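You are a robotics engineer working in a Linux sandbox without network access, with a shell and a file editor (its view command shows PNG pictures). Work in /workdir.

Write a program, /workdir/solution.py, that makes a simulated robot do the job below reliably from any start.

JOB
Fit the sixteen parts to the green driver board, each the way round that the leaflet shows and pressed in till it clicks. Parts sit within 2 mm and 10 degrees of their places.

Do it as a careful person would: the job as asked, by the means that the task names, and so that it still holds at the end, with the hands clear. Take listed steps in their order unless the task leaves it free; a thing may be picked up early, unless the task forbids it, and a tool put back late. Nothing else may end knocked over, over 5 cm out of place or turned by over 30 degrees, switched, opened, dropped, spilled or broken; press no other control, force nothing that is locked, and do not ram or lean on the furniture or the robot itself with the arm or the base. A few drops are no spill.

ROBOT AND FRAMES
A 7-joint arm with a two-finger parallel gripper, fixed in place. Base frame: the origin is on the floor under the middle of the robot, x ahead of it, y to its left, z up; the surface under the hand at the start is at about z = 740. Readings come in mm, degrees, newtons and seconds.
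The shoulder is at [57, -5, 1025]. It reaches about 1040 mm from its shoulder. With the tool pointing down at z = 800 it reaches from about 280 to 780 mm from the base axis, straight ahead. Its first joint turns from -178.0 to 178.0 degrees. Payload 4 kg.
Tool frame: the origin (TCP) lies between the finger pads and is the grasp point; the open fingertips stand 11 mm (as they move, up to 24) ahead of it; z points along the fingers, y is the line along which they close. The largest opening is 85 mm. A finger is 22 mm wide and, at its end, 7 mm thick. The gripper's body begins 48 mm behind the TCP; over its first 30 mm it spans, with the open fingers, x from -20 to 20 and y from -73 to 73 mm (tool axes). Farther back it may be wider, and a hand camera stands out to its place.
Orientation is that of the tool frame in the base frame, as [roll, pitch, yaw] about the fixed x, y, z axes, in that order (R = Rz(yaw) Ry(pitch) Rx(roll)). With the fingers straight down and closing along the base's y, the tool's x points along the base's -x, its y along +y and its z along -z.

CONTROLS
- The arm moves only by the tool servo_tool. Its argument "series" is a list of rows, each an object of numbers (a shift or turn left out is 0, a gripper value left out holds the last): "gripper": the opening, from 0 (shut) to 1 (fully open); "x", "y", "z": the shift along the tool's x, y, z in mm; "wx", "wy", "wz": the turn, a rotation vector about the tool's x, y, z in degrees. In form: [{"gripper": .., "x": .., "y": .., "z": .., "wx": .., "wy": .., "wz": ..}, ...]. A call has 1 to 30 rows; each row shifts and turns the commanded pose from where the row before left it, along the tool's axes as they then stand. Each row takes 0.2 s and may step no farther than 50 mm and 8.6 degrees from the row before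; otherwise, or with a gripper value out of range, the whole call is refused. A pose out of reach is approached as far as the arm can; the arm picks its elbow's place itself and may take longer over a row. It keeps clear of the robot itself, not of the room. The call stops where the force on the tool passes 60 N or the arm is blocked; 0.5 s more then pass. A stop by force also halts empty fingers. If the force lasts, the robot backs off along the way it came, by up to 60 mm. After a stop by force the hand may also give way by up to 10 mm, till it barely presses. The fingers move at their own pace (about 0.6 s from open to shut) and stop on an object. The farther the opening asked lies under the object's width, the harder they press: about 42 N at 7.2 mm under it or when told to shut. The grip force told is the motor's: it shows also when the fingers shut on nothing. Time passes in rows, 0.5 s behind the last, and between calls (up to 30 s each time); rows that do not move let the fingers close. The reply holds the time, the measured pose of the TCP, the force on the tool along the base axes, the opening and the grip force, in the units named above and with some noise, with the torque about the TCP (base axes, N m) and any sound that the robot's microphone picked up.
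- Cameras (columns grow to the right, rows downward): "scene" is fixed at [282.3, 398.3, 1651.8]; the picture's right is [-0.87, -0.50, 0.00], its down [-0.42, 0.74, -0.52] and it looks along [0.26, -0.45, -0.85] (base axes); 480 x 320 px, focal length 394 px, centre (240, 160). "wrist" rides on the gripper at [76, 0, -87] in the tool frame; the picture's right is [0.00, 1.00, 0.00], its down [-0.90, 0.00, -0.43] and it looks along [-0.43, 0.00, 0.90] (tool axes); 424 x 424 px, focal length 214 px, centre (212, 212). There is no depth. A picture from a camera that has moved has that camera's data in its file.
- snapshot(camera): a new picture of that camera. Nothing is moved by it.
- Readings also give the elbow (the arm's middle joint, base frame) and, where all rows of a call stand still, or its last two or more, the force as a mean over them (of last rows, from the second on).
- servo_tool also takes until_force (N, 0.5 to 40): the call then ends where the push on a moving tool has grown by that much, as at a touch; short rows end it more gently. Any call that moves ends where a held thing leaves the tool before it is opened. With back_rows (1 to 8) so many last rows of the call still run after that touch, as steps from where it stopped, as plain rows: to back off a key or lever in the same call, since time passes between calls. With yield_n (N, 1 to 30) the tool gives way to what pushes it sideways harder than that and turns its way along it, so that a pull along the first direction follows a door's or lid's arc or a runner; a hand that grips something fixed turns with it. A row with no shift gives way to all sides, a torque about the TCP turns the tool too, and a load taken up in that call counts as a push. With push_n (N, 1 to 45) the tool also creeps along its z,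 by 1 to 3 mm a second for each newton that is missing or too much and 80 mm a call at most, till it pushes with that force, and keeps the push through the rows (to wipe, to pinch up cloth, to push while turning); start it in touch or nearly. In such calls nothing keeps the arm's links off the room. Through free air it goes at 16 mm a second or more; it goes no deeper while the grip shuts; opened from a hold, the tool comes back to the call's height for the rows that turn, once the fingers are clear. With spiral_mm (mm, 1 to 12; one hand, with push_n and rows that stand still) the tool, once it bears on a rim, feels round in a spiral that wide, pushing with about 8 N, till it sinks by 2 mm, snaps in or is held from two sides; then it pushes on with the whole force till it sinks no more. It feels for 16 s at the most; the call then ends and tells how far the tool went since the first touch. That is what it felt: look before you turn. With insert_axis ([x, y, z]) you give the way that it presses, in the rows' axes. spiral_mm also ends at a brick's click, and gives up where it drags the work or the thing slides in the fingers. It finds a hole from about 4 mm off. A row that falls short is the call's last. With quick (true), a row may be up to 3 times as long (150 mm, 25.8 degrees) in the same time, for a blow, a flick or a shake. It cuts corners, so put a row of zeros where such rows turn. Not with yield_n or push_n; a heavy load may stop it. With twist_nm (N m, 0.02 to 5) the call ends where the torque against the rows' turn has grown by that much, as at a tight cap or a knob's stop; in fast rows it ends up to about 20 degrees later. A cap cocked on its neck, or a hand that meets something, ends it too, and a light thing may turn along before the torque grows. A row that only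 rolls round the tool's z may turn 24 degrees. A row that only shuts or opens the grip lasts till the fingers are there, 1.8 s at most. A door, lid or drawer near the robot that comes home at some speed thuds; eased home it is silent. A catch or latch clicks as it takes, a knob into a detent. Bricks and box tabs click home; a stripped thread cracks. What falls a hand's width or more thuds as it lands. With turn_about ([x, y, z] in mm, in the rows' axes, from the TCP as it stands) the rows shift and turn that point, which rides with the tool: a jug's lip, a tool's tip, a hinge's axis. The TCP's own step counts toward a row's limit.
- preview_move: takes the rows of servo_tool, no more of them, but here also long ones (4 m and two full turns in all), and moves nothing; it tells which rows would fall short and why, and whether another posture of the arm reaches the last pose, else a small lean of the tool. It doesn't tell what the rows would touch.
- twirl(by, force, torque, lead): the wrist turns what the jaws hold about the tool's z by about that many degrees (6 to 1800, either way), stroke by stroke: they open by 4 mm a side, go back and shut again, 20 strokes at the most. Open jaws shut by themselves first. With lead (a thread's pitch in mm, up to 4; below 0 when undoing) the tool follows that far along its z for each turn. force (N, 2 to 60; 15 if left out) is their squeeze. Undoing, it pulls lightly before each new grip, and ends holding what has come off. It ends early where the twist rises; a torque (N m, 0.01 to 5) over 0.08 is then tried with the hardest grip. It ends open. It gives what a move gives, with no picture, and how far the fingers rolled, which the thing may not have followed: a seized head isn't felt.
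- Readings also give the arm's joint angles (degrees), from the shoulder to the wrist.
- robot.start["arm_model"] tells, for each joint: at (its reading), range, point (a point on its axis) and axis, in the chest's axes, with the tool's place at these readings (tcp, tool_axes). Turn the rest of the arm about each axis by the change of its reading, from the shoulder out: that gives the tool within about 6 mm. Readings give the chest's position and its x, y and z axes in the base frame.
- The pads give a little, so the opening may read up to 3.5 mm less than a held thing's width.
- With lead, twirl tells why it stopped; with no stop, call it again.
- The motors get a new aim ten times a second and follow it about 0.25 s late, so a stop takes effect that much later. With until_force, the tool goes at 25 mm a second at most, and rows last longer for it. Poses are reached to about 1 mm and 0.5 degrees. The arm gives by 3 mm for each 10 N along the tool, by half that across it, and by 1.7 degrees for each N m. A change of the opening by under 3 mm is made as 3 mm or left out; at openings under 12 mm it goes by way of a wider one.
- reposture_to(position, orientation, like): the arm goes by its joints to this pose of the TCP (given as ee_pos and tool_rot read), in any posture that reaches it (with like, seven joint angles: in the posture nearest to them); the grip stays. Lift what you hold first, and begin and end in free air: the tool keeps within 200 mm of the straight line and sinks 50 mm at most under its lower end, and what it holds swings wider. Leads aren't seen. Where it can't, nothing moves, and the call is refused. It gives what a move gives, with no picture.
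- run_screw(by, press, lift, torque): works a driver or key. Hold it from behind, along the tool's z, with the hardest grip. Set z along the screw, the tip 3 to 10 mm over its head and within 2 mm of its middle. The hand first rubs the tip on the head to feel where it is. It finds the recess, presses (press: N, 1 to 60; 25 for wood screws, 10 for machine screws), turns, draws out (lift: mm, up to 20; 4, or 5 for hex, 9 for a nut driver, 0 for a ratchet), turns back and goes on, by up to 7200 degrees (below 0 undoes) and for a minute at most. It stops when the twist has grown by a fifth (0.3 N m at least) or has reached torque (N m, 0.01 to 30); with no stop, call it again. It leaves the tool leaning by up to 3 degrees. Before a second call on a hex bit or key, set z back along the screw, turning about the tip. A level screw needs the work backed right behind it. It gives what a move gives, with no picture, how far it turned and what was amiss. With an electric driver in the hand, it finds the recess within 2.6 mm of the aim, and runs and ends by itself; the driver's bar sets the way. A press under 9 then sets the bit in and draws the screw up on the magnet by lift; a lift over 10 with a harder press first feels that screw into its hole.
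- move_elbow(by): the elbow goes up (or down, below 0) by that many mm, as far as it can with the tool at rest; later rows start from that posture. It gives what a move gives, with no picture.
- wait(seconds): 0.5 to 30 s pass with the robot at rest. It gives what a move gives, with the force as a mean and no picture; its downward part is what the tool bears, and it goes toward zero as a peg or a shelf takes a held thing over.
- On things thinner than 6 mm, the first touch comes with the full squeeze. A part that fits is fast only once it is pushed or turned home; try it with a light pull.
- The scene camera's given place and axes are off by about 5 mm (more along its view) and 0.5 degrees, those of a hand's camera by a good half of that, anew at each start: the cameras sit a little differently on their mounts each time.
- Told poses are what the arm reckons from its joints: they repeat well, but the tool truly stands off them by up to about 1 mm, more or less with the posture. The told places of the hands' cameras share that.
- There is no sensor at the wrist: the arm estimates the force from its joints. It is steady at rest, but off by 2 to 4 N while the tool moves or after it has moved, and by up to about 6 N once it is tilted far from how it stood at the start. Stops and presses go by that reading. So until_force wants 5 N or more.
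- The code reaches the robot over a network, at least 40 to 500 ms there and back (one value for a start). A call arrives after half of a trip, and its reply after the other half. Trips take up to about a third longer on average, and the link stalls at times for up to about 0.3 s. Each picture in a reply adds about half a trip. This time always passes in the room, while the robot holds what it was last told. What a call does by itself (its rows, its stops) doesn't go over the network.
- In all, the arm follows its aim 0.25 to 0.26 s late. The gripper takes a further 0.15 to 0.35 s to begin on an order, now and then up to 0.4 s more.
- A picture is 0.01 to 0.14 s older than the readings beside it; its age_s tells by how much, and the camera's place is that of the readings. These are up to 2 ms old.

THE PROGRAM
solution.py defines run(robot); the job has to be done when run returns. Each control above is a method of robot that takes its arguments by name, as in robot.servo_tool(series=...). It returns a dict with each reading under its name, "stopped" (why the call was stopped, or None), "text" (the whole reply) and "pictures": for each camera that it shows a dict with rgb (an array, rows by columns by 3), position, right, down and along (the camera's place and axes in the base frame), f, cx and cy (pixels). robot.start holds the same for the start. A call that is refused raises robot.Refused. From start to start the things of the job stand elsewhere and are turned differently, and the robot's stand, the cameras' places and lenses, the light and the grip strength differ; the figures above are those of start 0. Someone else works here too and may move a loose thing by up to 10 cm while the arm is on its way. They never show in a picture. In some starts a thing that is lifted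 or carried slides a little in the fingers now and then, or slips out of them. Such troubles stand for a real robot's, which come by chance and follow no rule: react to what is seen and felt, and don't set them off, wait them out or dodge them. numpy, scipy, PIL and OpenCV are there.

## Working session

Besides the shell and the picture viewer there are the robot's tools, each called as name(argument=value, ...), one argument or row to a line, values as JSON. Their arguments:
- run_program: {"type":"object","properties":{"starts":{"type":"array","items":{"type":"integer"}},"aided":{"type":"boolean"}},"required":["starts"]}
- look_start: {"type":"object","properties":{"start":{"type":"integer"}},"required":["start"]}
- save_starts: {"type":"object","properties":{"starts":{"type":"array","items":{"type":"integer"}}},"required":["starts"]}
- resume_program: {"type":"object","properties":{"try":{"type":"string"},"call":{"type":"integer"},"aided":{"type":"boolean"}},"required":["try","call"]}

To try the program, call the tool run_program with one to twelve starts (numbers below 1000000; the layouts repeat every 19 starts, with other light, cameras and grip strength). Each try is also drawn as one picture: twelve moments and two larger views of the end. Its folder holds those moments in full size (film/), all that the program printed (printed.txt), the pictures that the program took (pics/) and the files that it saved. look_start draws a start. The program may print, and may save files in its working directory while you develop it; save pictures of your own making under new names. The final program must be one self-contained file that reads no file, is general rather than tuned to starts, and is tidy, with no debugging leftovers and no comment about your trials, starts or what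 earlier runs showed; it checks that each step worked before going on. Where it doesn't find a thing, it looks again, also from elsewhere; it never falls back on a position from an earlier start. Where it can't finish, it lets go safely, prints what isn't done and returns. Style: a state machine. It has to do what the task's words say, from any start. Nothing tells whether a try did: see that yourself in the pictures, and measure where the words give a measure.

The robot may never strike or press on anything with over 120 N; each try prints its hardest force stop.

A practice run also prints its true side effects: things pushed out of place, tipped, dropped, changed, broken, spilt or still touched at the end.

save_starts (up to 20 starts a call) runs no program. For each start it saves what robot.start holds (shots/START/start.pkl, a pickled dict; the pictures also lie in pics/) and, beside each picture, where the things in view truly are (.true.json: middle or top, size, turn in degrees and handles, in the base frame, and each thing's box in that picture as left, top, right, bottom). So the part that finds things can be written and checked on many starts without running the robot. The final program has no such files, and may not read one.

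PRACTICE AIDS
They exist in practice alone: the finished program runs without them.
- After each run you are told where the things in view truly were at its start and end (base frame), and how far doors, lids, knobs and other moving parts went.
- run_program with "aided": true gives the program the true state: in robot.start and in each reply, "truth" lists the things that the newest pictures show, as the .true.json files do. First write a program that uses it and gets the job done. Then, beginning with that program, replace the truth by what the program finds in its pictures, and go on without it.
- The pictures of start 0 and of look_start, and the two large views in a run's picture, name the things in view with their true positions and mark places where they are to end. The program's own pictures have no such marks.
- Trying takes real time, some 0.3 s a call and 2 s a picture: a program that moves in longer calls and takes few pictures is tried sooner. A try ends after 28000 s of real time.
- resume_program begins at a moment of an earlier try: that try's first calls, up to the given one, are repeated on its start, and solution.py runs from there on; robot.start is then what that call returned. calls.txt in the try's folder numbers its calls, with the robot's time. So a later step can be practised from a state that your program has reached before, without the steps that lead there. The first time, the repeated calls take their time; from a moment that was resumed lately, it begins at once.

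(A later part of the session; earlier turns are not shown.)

View /workdir/pics/a.png

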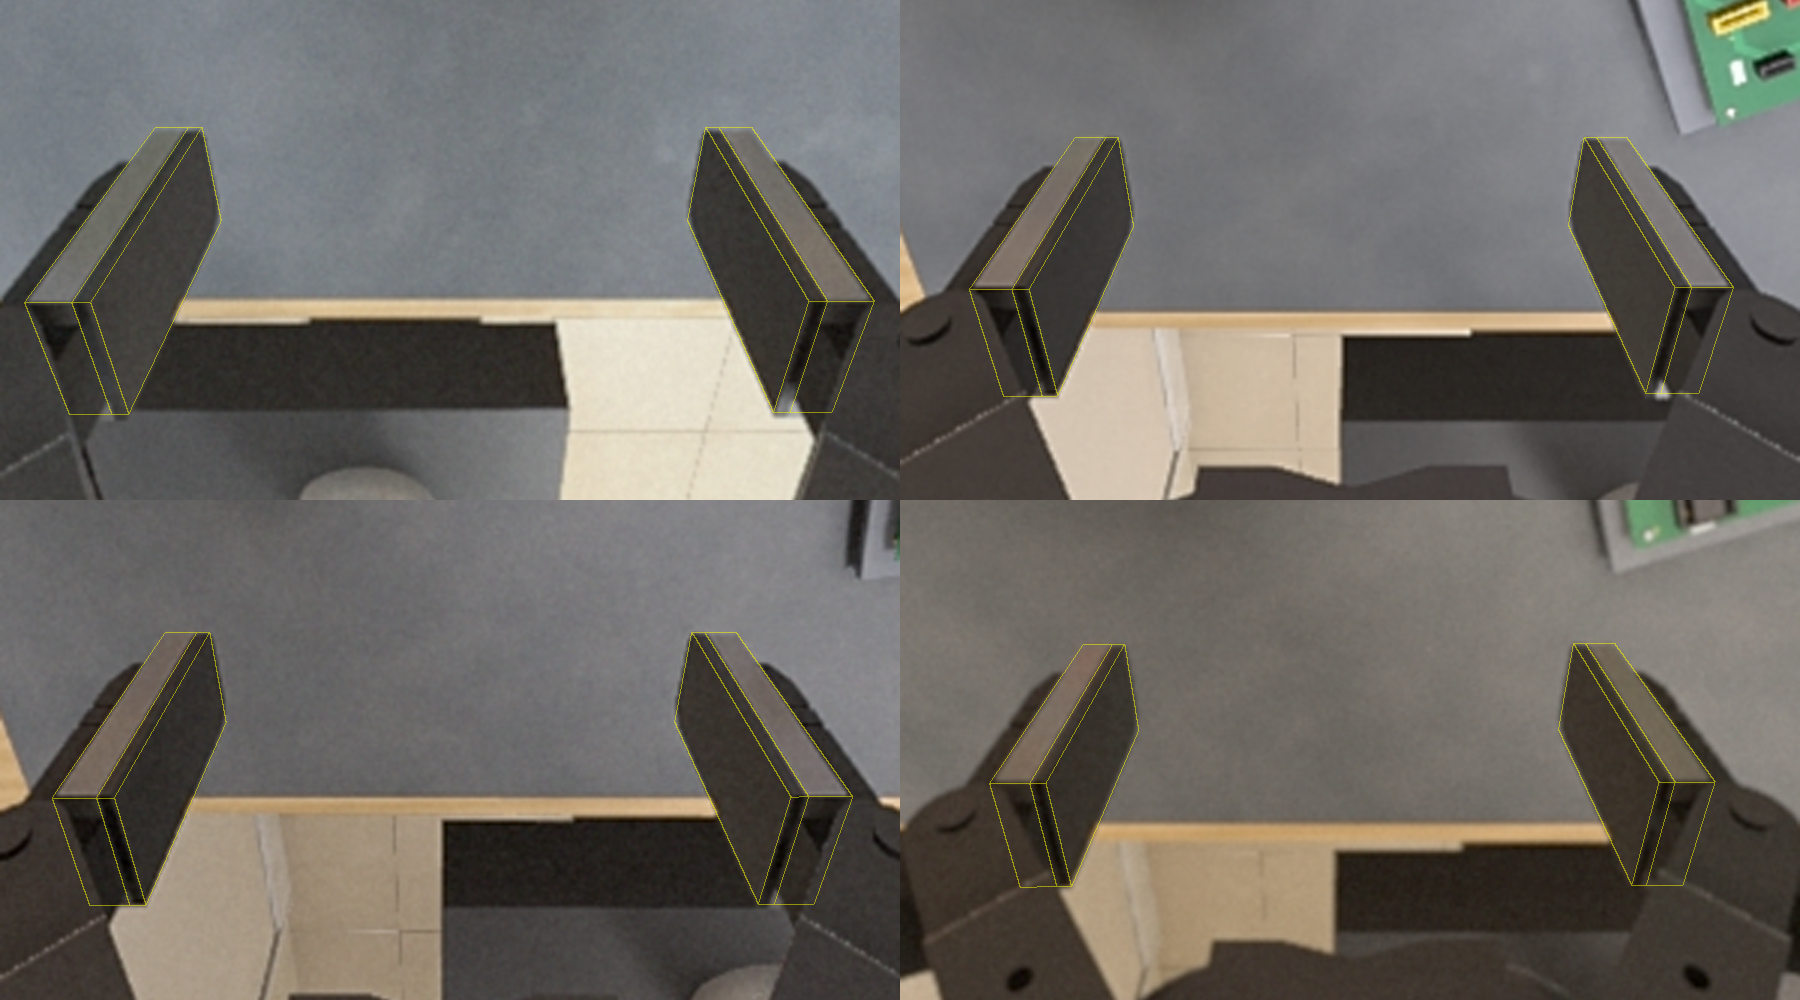

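```bash
cd /workdir && wc -l src/*.py dev/*.py && cat src/a_head.py src/b_shape.py
```

```text
IK posture() in src/g_arm.py matches robot to 2deg; reposture_to(like=) works (20deg/s, settles). Servo line lags ~2-3mm at reply when arm is stretched. Keep prints SHORT in runs (tool output echoes them); write logs to files. ~3 min real per 75 pictures.
Tray 700x300 with 2 pink pads fixed; glare can whiten parts. Dataset runs (dev/e5.py, load(dir) in dev/lib.py): runs/007_*, 008_*, 009_*.
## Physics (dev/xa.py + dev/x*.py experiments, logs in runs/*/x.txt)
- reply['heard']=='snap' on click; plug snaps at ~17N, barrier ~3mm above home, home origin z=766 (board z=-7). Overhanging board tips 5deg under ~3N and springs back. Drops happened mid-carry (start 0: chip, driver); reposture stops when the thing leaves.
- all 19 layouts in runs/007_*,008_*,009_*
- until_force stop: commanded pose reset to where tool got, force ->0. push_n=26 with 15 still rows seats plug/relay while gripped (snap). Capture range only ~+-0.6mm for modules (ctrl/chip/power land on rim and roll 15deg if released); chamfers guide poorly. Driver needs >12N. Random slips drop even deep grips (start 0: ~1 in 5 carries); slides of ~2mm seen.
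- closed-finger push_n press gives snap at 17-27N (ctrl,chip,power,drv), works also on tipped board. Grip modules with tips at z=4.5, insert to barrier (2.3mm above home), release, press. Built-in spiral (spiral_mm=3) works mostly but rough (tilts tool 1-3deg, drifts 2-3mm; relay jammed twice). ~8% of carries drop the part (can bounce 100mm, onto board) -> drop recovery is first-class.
    71 src/a_head.py
   111 src/b_shape.py
    79 src/c_things.py
   169 src/d_fit.py
   128 src/e_board.py
    52 src/g_arm.py
    12 dev/b1.py
    12 dev/b2.py
     9 dev/b3.py
    26 dev/b4.py
    21 dev/b5.py
    51 dev/base.py
    38 dev/dims.py
    15 dev/e1.py
    28 dev/e2.py
    47 dev/e3.py
    29 dev/e4.py
    69 dev/e5.py
    29 dev/fit0.py
    20 dev/fit1.py
    14 dev/fit2.py
    39 dev/lib.py
    55 dev/models.py
   450 dev/solution_collect.py
    14 dev/t1.py
    15 dev/t2.py
    17 dev/t3.py
    49 dev/t4.py
    26 dev/t5.py
    20 dev/t6.py
    15 dev/t7.py
     5 dev/t8.py
     7 dev/v1.py
     6 dev/v2.py
    24 dev/x1.py
    32 dev/x2.py
    32 dev/x3.py
    38 dev/xa.py
  1874 total
import itertools
import math

import cv2
import numpy as np
from scipy import ndimage
from scipy.spatial.transform import Rotation

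cv2.setNumThreads(1)


# --------------------------------------------------------------------------- geometry

X, Y, Z = np.eye(3)


def turn(vector):
    """Rotation matrix of a rotation vector in degrees."""
    return cv2.Rodrigues(np.radians(np.asarray(vector, float)))[0]


def turn_of(matrix):
    """Rotation vector, in degrees, of a rotation matrix."""
    return Rotation.from_matrix(matrix).as_rotvec(degrees=True)


def unit(vector):
    return vector / np.linalg.norm(vector)


def angle_between(a, b):
    return math.degrees(math.acos(np.clip(unit(a) @ unit(b), -1, 1)))


def skew(v):
    return np.array([[0, -v[2], v[1]], [v[2], 0, -v[0]], [-v[1], v[0], 0]])


class Pose:
    """A rigid frame: axes as the columns of R, origin t in mm."""

    def __init__(self, R=None, t=(0, 0, 0)):
        self.R = np.eye(3) if R is None else np.asarray(R, float)
        self.t = np.asarray(t, float)

    def __matmul__(self, other):
        if isinstance(other, Pose):
            return Pose(self.R @ other.R, self.R @ other.t + self.t)
        return np.asarray(other, float) @ self.R.T + self.t

    def inv(self):
        return Pose(self.R.T, -self.R.T @ self.t)

    def shifted(self, shift):
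        return Pose(self.R, self.t + shift)

    def nudged(self, twist):
        """Shifted by twist[:3] and turned about its own origin by twist[3:] (radians, outer axes)."""
        return Pose(turn(np.degrees(twist[3:])) @ self.R, self.t + twist[:3])

    def angle_to(self, other):
        return math.degrees(math.acos(np.clip((np.sum(self.R * other.R) - 1) / 2, -1, 1)))


CORNERS = np.array(list(itertools.product((0, 1), repeat=3)), bool)


def corners(lo, hi):
    return np.where(CORNERS, np.asarray(hi, float)[..., None, :], np.asarray(lo, float)[..., None, :])


# --------------------------------------------------------------------------- shapes

COLOURS = {
    "black": (42, 40, 42), "metal": (185, 178, 175), "white": (215, 208, 205), "gold": (160, 125, 55),
    "blue": (35, 75, 160), "navy": (50, 55, 115), "red": (180, 45, 42), "purple": (100, 45, 120),
    "green": (58, 150, 75), "orange": (215, 115, 40), "yellow": (225, 180, 45), "grey": (85, 80, 78),
}
MATERIALS = list(COLOURS)
FACES = 12
NORMALS = np.array([-X, X, -Y, Y, -Z, Z])
SECTORS = np.radians((np.arange(FACES - 2) + 0.5) * 360 / (FACES - 2) - 180)
ROUND_NORMALS = np.vstack([-Z, Z, np.c_[np.cos(SECTORS), np.sin(SECTORS), 0 * SECTORS]])


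class Solid:
    """A box, an upright cylinder ("round"), a box turned by 45 degrees ("diamond") or a row of pins."""

    def __init__(self, material, x, y, z, form="box", pins=None):
        spans = [(-s, s) if np.isscalar(s) else s for s in (x, y, z)]
        self.lo, self.hi = np.sort(np.array(spans, float)).T
        self.material, self.form, self.pins = material, form, pins

    def shifted(self, shift):
        return Solid(self.material, *zip(self.lo + shift, self.hi + shift), self.form, self.pins)

    def hit(self, origin, rays, inverse):
        """Ray lengths to this solid (inf for a miss) and the faces that the rays meet."""
        middle, half = (self.lo + self.hi) / 2, (self.hi - self.lo) / 2
        o = (origin - middle).astype("f4")
        half = half.astype("f4")
        if self.form == "diamond":
            eighth = turn(45 * Z).astype("f4")
            o, half = eighth @ o, half * np.float32([0.7071, 0.7071, 1])
            inverse = 1 / (np.tensordot(eighth, rays, 1) + 1e-9)
        base = inverse * -o[:, None, None]
        spread = np.abs(inverse) * half[:, None, None]
        near, far = base - spread, base + spread
        if self.form == "round":
            a = rays[0] ** 2 + rays[1] ** 2 + 1e-9
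            b = (o[0] * rays[0] + o[1] * rays[1]) / a
            root = b * b - (o[0] ** 2 + o[1] ** 2 - half[0] ** 2) / a
            chord = np.sqrt(np.maximum(root, 0))
            length = np.maximum(-b - chord, near[2])
            inside = (root > 0) & (length < np.minimum(chord - b, far[2]))
            bearing = np.arctan2(o[1] + length * rays[1], o[0] + length * rays[0])
            sector = np.minimum((bearing / np.pi + 1) / 2 * (FACES - 2), FACES - 3).astype("i2")
            face = np.where(length == near[2], rays[2] < 0, 2 + sector)
        else:
            length = np.maximum(np.maximum(near[0], near[1]), near[2])
            leave = np.minimum(np.minimum(far[0], far[1]), far[2])
            inside = length < leave
            face = np.where(length == near[2], 4 + int(o[2] > 0), np.where(length == near[1], 2 + int(o[1] > 0), int(o[0] > 0)))
            if self.pins:
                count, width = self.pins
                axis = int(half[1] > half[0])
                pitch = (2 * half[axis] - width) / (count - 1)
                a, b = ((o[axis] + half[axis] + t * rays[axis]) / pitch for t in (length, leave))
                inside &= np.floor(np.maximum(a, b)) > np.minimum(a, b) - width / pitch
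        return np.where(inside & (length > 0), length, np.inf), face


class Shape:
    """A rigid set of solids that can be drawn as a camera sees it."""

    def __init__(self, solids):
        self.solids = solids
        self.corners = corners([s.lo for s in solids], [s.hi for s in solids])
        self.lo, self.hi = self.corners.min((0, 1)), self.corners.max((0, 1))
        self.middle = (self.lo + self.hi) / 2
        self.radius = np.linalg.norm(self.hi - self.lo) / 2
        self.material = np.repeat([MATERIALS.index(s.material) for s in solids], FACES)
        self.normals = np.vstack([ROUND_NORMALS if s.form == "round" else np.tile(NORMALS, (2, 1)) for s in solids])

    def window(self, view, pose, margin):
        """The pixel window (left, top, right, bottom) round the shape, or None if it is out of sight."""
        uv, depth = view.project(pose @ self.corners.reshape(-1, 3))
        if depth.min() < 20:
            return None
        lo = np.maximum(np.floor(uv.min(0) - margin), 0).astype(int)
        hi = np.minimum(np.ceil(uv.max(0) + margin), view.size).astype(int)
        return (*lo, *hi) if (hi - lo).min() > 2 * margin else None

    def may_cover(self, view, pose, window):
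        uv, depth = view.project(pose @ corners(self.lo, self.hi))
        return depth.min() > 10 and (uv.min(0) < window[2:]).all() and (uv.max(0) > window[:2]).all()

    def draw(self, view, pose, window, fine=1):
        """Face numbers (-1 for none) and depths in a window, with fine x fine rays to a pixel."""
        left, top, right, bottom = window
        row, column = np.ogrid[:(bottom - top) * fine, :(right - left) * fine]
        u = left + (column + (row % fine + 0.5) / fine) / fine
        v = top + (row + 1 - (column % fine + 0.5) / fine) / fine
        camera = pose.inv() @ view.camera
        x, y = ((u - view.centre[0]) / view.f).astype("f4"), ((v - view.centre[1]) / view.f).astype("f4")
        axes = camera.R.astype("f4")[:, :, None, None]
        rays = axes[:, 0] * x + axes[:, 1] * y + axes[:, 2]
        inverse = 1 / (rays + np.float32(1e-9))
        label, depth = np.full(x.shape, -1, "i4"), np.full(x.shape, np.inf, "f4")
        uv, _ = view.project(pose @ self.corners)
        first = np.maximum((uv.min(1) - (left, top)) * fine - 1, 0).astype(int)
        last = np.minimum((uv.max(1) - (left, top)) * fine + 2, x.shape[::-1]).astype(int)
        for number, (solid, a, b) in enumerate(zip(self.solids, first, last)):
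            if b[0] > a[0] and b[1] > a[1]:
                part = np.s_[..., a[1]:b[1], a[0]:b[0]]
                length, face = solid.hit(camera.t, rays[part], inverse[part])
                nearer = length < depth[part]
                np.copyto(depth[part], length, where=nearer)
                np.copyto(label[part], face + number * FACES, where=nearer)
        return label, depth
```

```bash
cd /workdir && cat src/c_things.py src/d_fit.py
```

```text
# --------------------------------------------------------------------------- the parts and the board
#
# A part's origin lies at its pin tips, and its axes are those of the board when it is fitted as the leaflet shows.
# The board's x runs to the right and its y up in the leaflet's view from above; z = 0 is the top of the sockets.

def pair(make):
    return [solid for side in (1, -1) for solid in make(side)]


def header(length, row, reach, count):
    """The two pin rows under a module, along x."""
    return pair(lambda s: [Solid("black", length, (s * row - 1.27, s * row + 1.27), (5.9, 8.6)),
                           Solid("gold", reach, (s * row - 0.32, s * row + 0.32), (0, 10.6), pins=(count, 0.64))])


def fuse(colour):
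    return [Solid(colour, 9.3, 1.85, (6.1, 17.75)), Solid(colour, 9.4, 2.4, (17.75, 19.1)),
            Solid("metal", 7.25, 0.35, (0, 6.1), pins=(2, 5.2))]


SHAPES = {kind: Shape(solids) for kind, solids in {
    "controller": [Solid("blue", 21.8, 9.1, (8.6, 10.15)), *header(18.65, 7.5, 16.6, 14),
                   Solid("metal", (-24, -14.4), 4, (10.15, 14)), Solid("black", 4.7, 4.7, (10.15, 11.3), "diamond"),
                   Solid("white", (8.1, 12.25), 1.85, (10.15, 12.25)), Solid("black", (15.3, 18.7), 2.7, (10.15, 11.5))],
    "chip": [Solid("black", 17.8, 6.8, (5.9, 10.5)), Solid("white", (-16.2, -10.9), 2.65, (9.5, 10.6), "round"),
             Solid("white", (-7, 14), 1.2, (9.5, 10.52), pins=(11, 0.9)),
             *pair(lambda s: [Solid("metal", 16.7, (s * 7.6, s * 8), (0, 5.9), pins=(14, 0.5)),
                              Solid("metal", 17.1, (s * 6.8, s * 8), (5.4, 8.4), pins=(14, 1.3))])],
    "capacitor": [Solid("navy", 7.9, 7.9, (5.8, 29.6), "round"), Solid("metal", 6.3, 6.3, (28.6, 29.7), "round"),
                  Solid("white", (-4.9, 8.1), 6.5, (5.85, 29.55), "round"), Solid("white", (3.9, 7.7), 2.6, (28.6, 29.8)),
                  Solid("metal", 4.3, 0.45, (0, 5.8), pins=(2, 0.9))],
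    "power module": [Solid("red", 21.3, 10.25, (8.6, 10.4)), *header(18.75, 8.8, 17, 14),
                     Solid("metal", (-20, -12.1), 3.95, (10.4, 20.3), "round"), Solid("black", (-10.3, -1.7), 4.4, (10.4, 14.2)),
                     Solid("black", (1.15, 13.05), 5.8, (10.4, 16.9)), Solid("blue", (15, 19.6), 4.65, (10.4, 20.2))],
    "driver": [Solid("purple", 7.7, 9.95, (8.3, 10.2)), Solid("gold", 4.65, (-0.3, 9.2), (10.2, 20.55)),
               Solid("white", 2.05, (-8.9, -4.8), (10.2, 12.3), "round"),
               *pair(lambda s: [Solid("black", (s * 5, s * 7.55), 9.7, (5.9, 8.3)),
                                Solid("gold", (s * 5.95, s * 6.6), 8.5, (0, 10.6), pins=(8, 0.64))])],
    "plug": [Solid("green", 7.8, (-7.5, 5.2), (6.1, 19.7)), Solid("green", 6.75, 3.8, (0, 6.1)),
             Solid("black", 6.7, (-7.55, -7.4), (8.7, 15.3), pins=(3, 3.3)),
             *[Solid("metal", (x - 1.4, x + 1.4), (-3, -0.2), (18.7, 19.9), "round") for x in (-5, 0, 5)]],
    "relay": [Solid("orange", 14.2, 6.4, (8.9, 31.6)), Solid("black", 14.2, 6.4, (6.7, 8.9)),
              *pair(lambda s: [Solid("metal", 11.1, (s * 3.65, s * 4.25), (0, 6.7), pins=(4, 2.3))])],
    "yellow fuse": fuse("yellow"),
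    "red fuse": fuse("red"),
}.items()}


def socket_shape(colour, x, y, bar=0.0):
    """An open box of these half sizes, with a bar between its two grooves."""
    solids = [Solid("gold", x - 2.4, y - 2.4, (-6.9, -6.4))]
    for outer, inner, top in ((0, 1.25, 0), (1.25, 2.4, -0.6)):
        solids += pair(lambda s: [Solid(colour, x - outer, (s * (y - outer), s * (y - inner)), (-6.9, top)),
                                  Solid(colour, (s * (x - outer), s * (x - inner)), y - inner, (-6.9, top))])
    if bar:
        solids.append(Solid(colour, *((x - 2.4, bar) if x > y else (bar, y - 2.4)), (-6.9, 0)))
    return Shape(solids)


class Socket:
    """A place on the board for one kind of part."""

    def __init__(self, kind, x, y, shape):
        self.kind, self.shape = kind, shape
        self.mouth, self.home = Pose(t=(x, y, 0)), Pose(t=(x, y, -6))


COLUMNS = (-89, -49, -9, 31)
SOCKETS = [
    Socket("controller", -81, 44, socket_shape("black", 21.75, 11.05, 5.65)),
    Socket("chip", -25, 44, socket_shape("black", 20.4, 11.1, 5.65)),
    Socket("capacitor", 85, 46, socket_shape("black", 7, 3.5)),
    Socket("power module", 33, 44, socket_shape("black", 21.8, 12.45, 6.95)),
    *[Socket("driver", x, -10, socket_shape("black", 9.9, 12.95, 4.45)) for x in COLUMNS],
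    *[Socket("plug", x, -54, socket_shape("green", 9.85, 6.8)) for x in COLUMNS],
    Socket("yellow fuse", 95, 14, socket_shape("yellow", 10.2, 3.7)),
    Socket("red fuse", 67, 14, socket_shape("red", 10.2, 3.7)),
    *[Socket("relay", 81, y, socket_shape("black", 13.75, 7.3, 1.95)) for y in (-18, -54)],
]
# --------------------------------------------------------------------------- pictures and pose fitting

CAMERA_IN_TOOL = Pose(np.array([[0, 1, 0], [-0.9026, 0, -0.4305], [-0.4305, 0, 0.9026]]).T, (76, 0, -87))
PALETTE = np.array(list(COLOURS.values()), "f4")


def pad_tip(gap):
    """How far the fingertips stand ahead of the TCP at this opening."""
    return 24.0 - 57.2 + math.sqrt(57.2 ** 2 - (gap / 2 - 5.5) ** 2)


def gripper_shape(gap):
    """The fingers and the palm in the tool frame, as far as the wrist camera can see them."""
    tip, g = pad_tip(gap), gap / 2
    solids = [Solid("black", 20, 40, (-70, -46))]
    for s in (1, -1):
        solids += [Solid("black", 11, (s * g, s * (g + 7.2)), (tip - 37.5, tip)),
                   Solid("black", 8, (s * (g + 7), s * (g + 15)), (tip - 45, tip - 6)),
                   Solid("black", 20, (s * (g - 1), s * (g + 30)), (tip - 52, tip - 34)),
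                   Solid("black", 20, (s * g / 2, s * 75), (-70, tip - 46))]
    return Shape(solids)


class View:
    """A picture with its camera; mount is the camera's true pose in its told frame."""

    def __init__(self, picture, gap=None, mount=Pose()):
        u, _, vt = np.linalg.svd(np.c_[picture["right"], picture["down"], picture["along"]])
        self.told = Pose(u @ vt, picture["position"])
        self.remount(mount)
        self.tool = self.told @ CAMERA_IN_TOOL.inv()
        self.f, self.centre = picture["f"], np.array([picture["cx"], picture["cy"]])
        self.rgb = np.asarray(picture["rgb"])
        self.size = self.rgb.shape[1::-1]
        self.gap = gap
        self.fingers = np.full(self.rgb.shape[:2], np.inf, "f4")
        if gap is not None:
            self.fingers = gripper_shape(gap).draw(self, self.tool, (0, 0, *self.size))[1]

    def remount(self, mount):
        self.mount, self.camera = mount, self.told @ mount

    def project(self, points):
        q = (points - self.camera.t) @ self.camera.R
        return q[..., :2] / np.maximum(q[..., 2:], 1e-3) * self.f + self.centre, q[..., 2]

    def rays(self, uv):
        """Directions, of depth 1, through these pixel positions."""
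        xy = (np.asarray(uv, float) - self.centre) / self.f
        return xy @ self.camera.R[:, :2].T + self.camera.R[:, 2]

    def nearest(self, bodies, window):
        """The depth, in a window, of the nearest of the fingers and these shapes at their poses."""
        depth = self.fingers[window[1]:window[3], window[0]:window[2]]
        for shape, pose in bodies:
            if shape.may_cover(self, pose, window):
                depth = np.minimum(depth, shape.draw(self, pose, window)[1])
        return depth

    def on_level(self, uv, z):
        rays = self.rays(uv)
        return self.camera.t + rays * (z - self.camera.t[2]) / rays[..., 2:]


def blur(image, sigma):
    return cv2.GaussianBlur(image, (0, 0), sigma, borderType=cv2.BORDER_REPLICATE).reshape(image.shape)


def grow(mask, pixels):
    disc = cv2.getStructuringElement(cv2.MORPH_ELLIPSE, (2 * pixels + 1,) * 2)
    return cv2.dilate(mask.astype("u1"), disc) > 0


class Patch:
    """A shape drawn over its part of a picture, with the colours of faces and backdrop fitted to the picture."""

    LENS_BLUR = 0.45

    def __init__(self, view, shape, pose, window, others=(), soft=0.7, fine=2, stiffness=1.0):
        left, top, right, bottom = self.window = window
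        self.view, self.shape, self.pose, self.fine = view, shape, pose, fine
        self.sigma = math.hypot(soft, self.LENS_BLUR)
        crop = np.s_[top:bottom, left:right]
        raw = view.rgb[crop].astype("f4")
        self.seen = blur(raw, soft)
        reach = int(round(1 + 1.5 * soft))

        label, depth = shape.draw(view, pose, window, fine)
        self.faces = np.unique(label[label >= 0])
        self.shares = self.spread(label)
        self.cover = self.shares.sum(2)
        depth = depth.reshape(bottom - top, fine, right - left, fine).min((1, 3))
        body = np.isfinite(depth)
        self.depth = np.where(body, depth, cv2.erode(depth, np.ones((2 * reach + 3,) * 2, "u1")))

        other = view.nearest(others, window)
        hidden = grow(other < np.where(body, depth - 0.5, self.depth + 12), reach - 1)
        self.used = grow(body, reach) & ~hidden & np.isfinite(self.depth)
        self.shown = float(self.cover[~hidden].sum())
        if self.shown < 12:
            return

        outside = (~grow(body, reach - 1) & ~hidden).astype("f4")[..., None]
        sums = np.dstack([raw * outside, outside])
        sums = blur(sums, 1.3 * soft + 0.3) + 0.01 * blur(sums, 3 * soft + 1) + 1e-5 * sums.mean((0, 1))
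        self.backdrop = sums[..., :3] / (sums[..., 3:] + 1e-12)

        shares = self.shares[self.used]
        target = (self.seen - (1 - self.cover[..., None]) * self.backdrop)[self.used]
        nominal = PALETTE[shape.material[self.faces]]
        nominal = nominal * (0.85 + 0.15 * (shape.normals[self.faces] @ pose.R[2]))[:, None].astype("f4")
        guess = shares @ nominal
        nominal *= np.clip((guess * target).sum() / ((guess * guess).sum() + 1e-6), 0.55, 1.5)
        self.solver = np.linalg.inv(shares.T @ shares + stiffness * np.eye(len(nominal), dtype="f4"))
        self.colours = self.solver @ (shares.T @ target + stiffness * nominal)
        self.error = target - shares @ self.colours
        self.weight = 1 / (1 + (self.error ** 2).sum(1) / 30 ** 2)
        self.misfit = -float(np.log(self.weight).mean())

    def spread(self, label):
        """The share that each visible face has in each pixel, blurred like the picture."""
        rows, columns = np.nonzero(label >= 0)
        height, width, count = label.shape[0] // self.fine, label.shape[1] // self.fine, max(len(self.faces), 1)
        face = np.minimum(np.searchsorted(self.faces, label[rows, columns]), count - 1)
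        index = (rows // self.fine * width + columns // self.fine) * count + face
        shares = np.bincount(index, minlength=height * width * count).astype("f4") / self.fine ** 2
        return blur(shares.reshape(height, width, count), self.sigma)

    def slopes(self):
        """How the drawn pixels change with a twist of the pose: an array of pixels x colours x 6."""
        painted = self.shares @ self.colours
        rows, columns = np.nonzero(self.used)
        gradient = []
        for dx, dy in ((1, 0), (0, 1)):
            of_paint, of_cover = (cv2.Sobel(a, cv2.CV_32F, dx, dy, ksize=1, scale=0.5)[rows, columns] for a in (painted, self.cover))
            gradient.append(of_paint - of_cover[:, None] * self.backdrop[rows, columns])
        view, depth = self.view, self.depth[rows, columns][:, None]
        uv = np.c_[columns + self.window[0], rows + self.window[1]] + 0.5
        xy = (uv - view.centre) / view.f
        arm = view.camera.t + view.rays(uv) * depth - self.pose.t
        slopes = 0
        for axis in (0, 1):
            shift = (view.camera.R[:, axis] - xy[:, axis:axis + 1] * view.camera.R[:, 2]) * view.f / depth
            slopes = slopes - gradient[axis][:, :, None] * np.hstack([shift, np.cross(arm, shift)])[:, None, :]
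        return slopes

    def equations(self):
        """Normal equations of the twist, scaled so that their inverse is roughly a covariance."""
        slopes, shares = self.slopes().reshape(-1, 18), self.shares[self.used]
        slopes = slopes - shares @ (self.solver @ (shares.T @ slopes))
        weighted = (slopes * (self.weight / 30 ** 2)[:, None]).reshape(-1, 6)
        return weighted.T @ slopes.reshape(-1, 6), weighted.T @ self.error.ravel()


def patch_of(view, shape, pose, others=(), soft=0.7, **options):
    window = shape.window(view, pose, int(4 + 3 * soft))
    if window is None:
        return None
    patch = Patch(view, shape, pose, window, others, soft, **options)
    return patch if patch.shown >= 12 else None


def lever(origin, point):
    """Turns a twist about origin into the same twist about point."""
    matrix = np.eye(6)
    matrix[:3, 3:] = -skew(point - origin)
    return matrix
```

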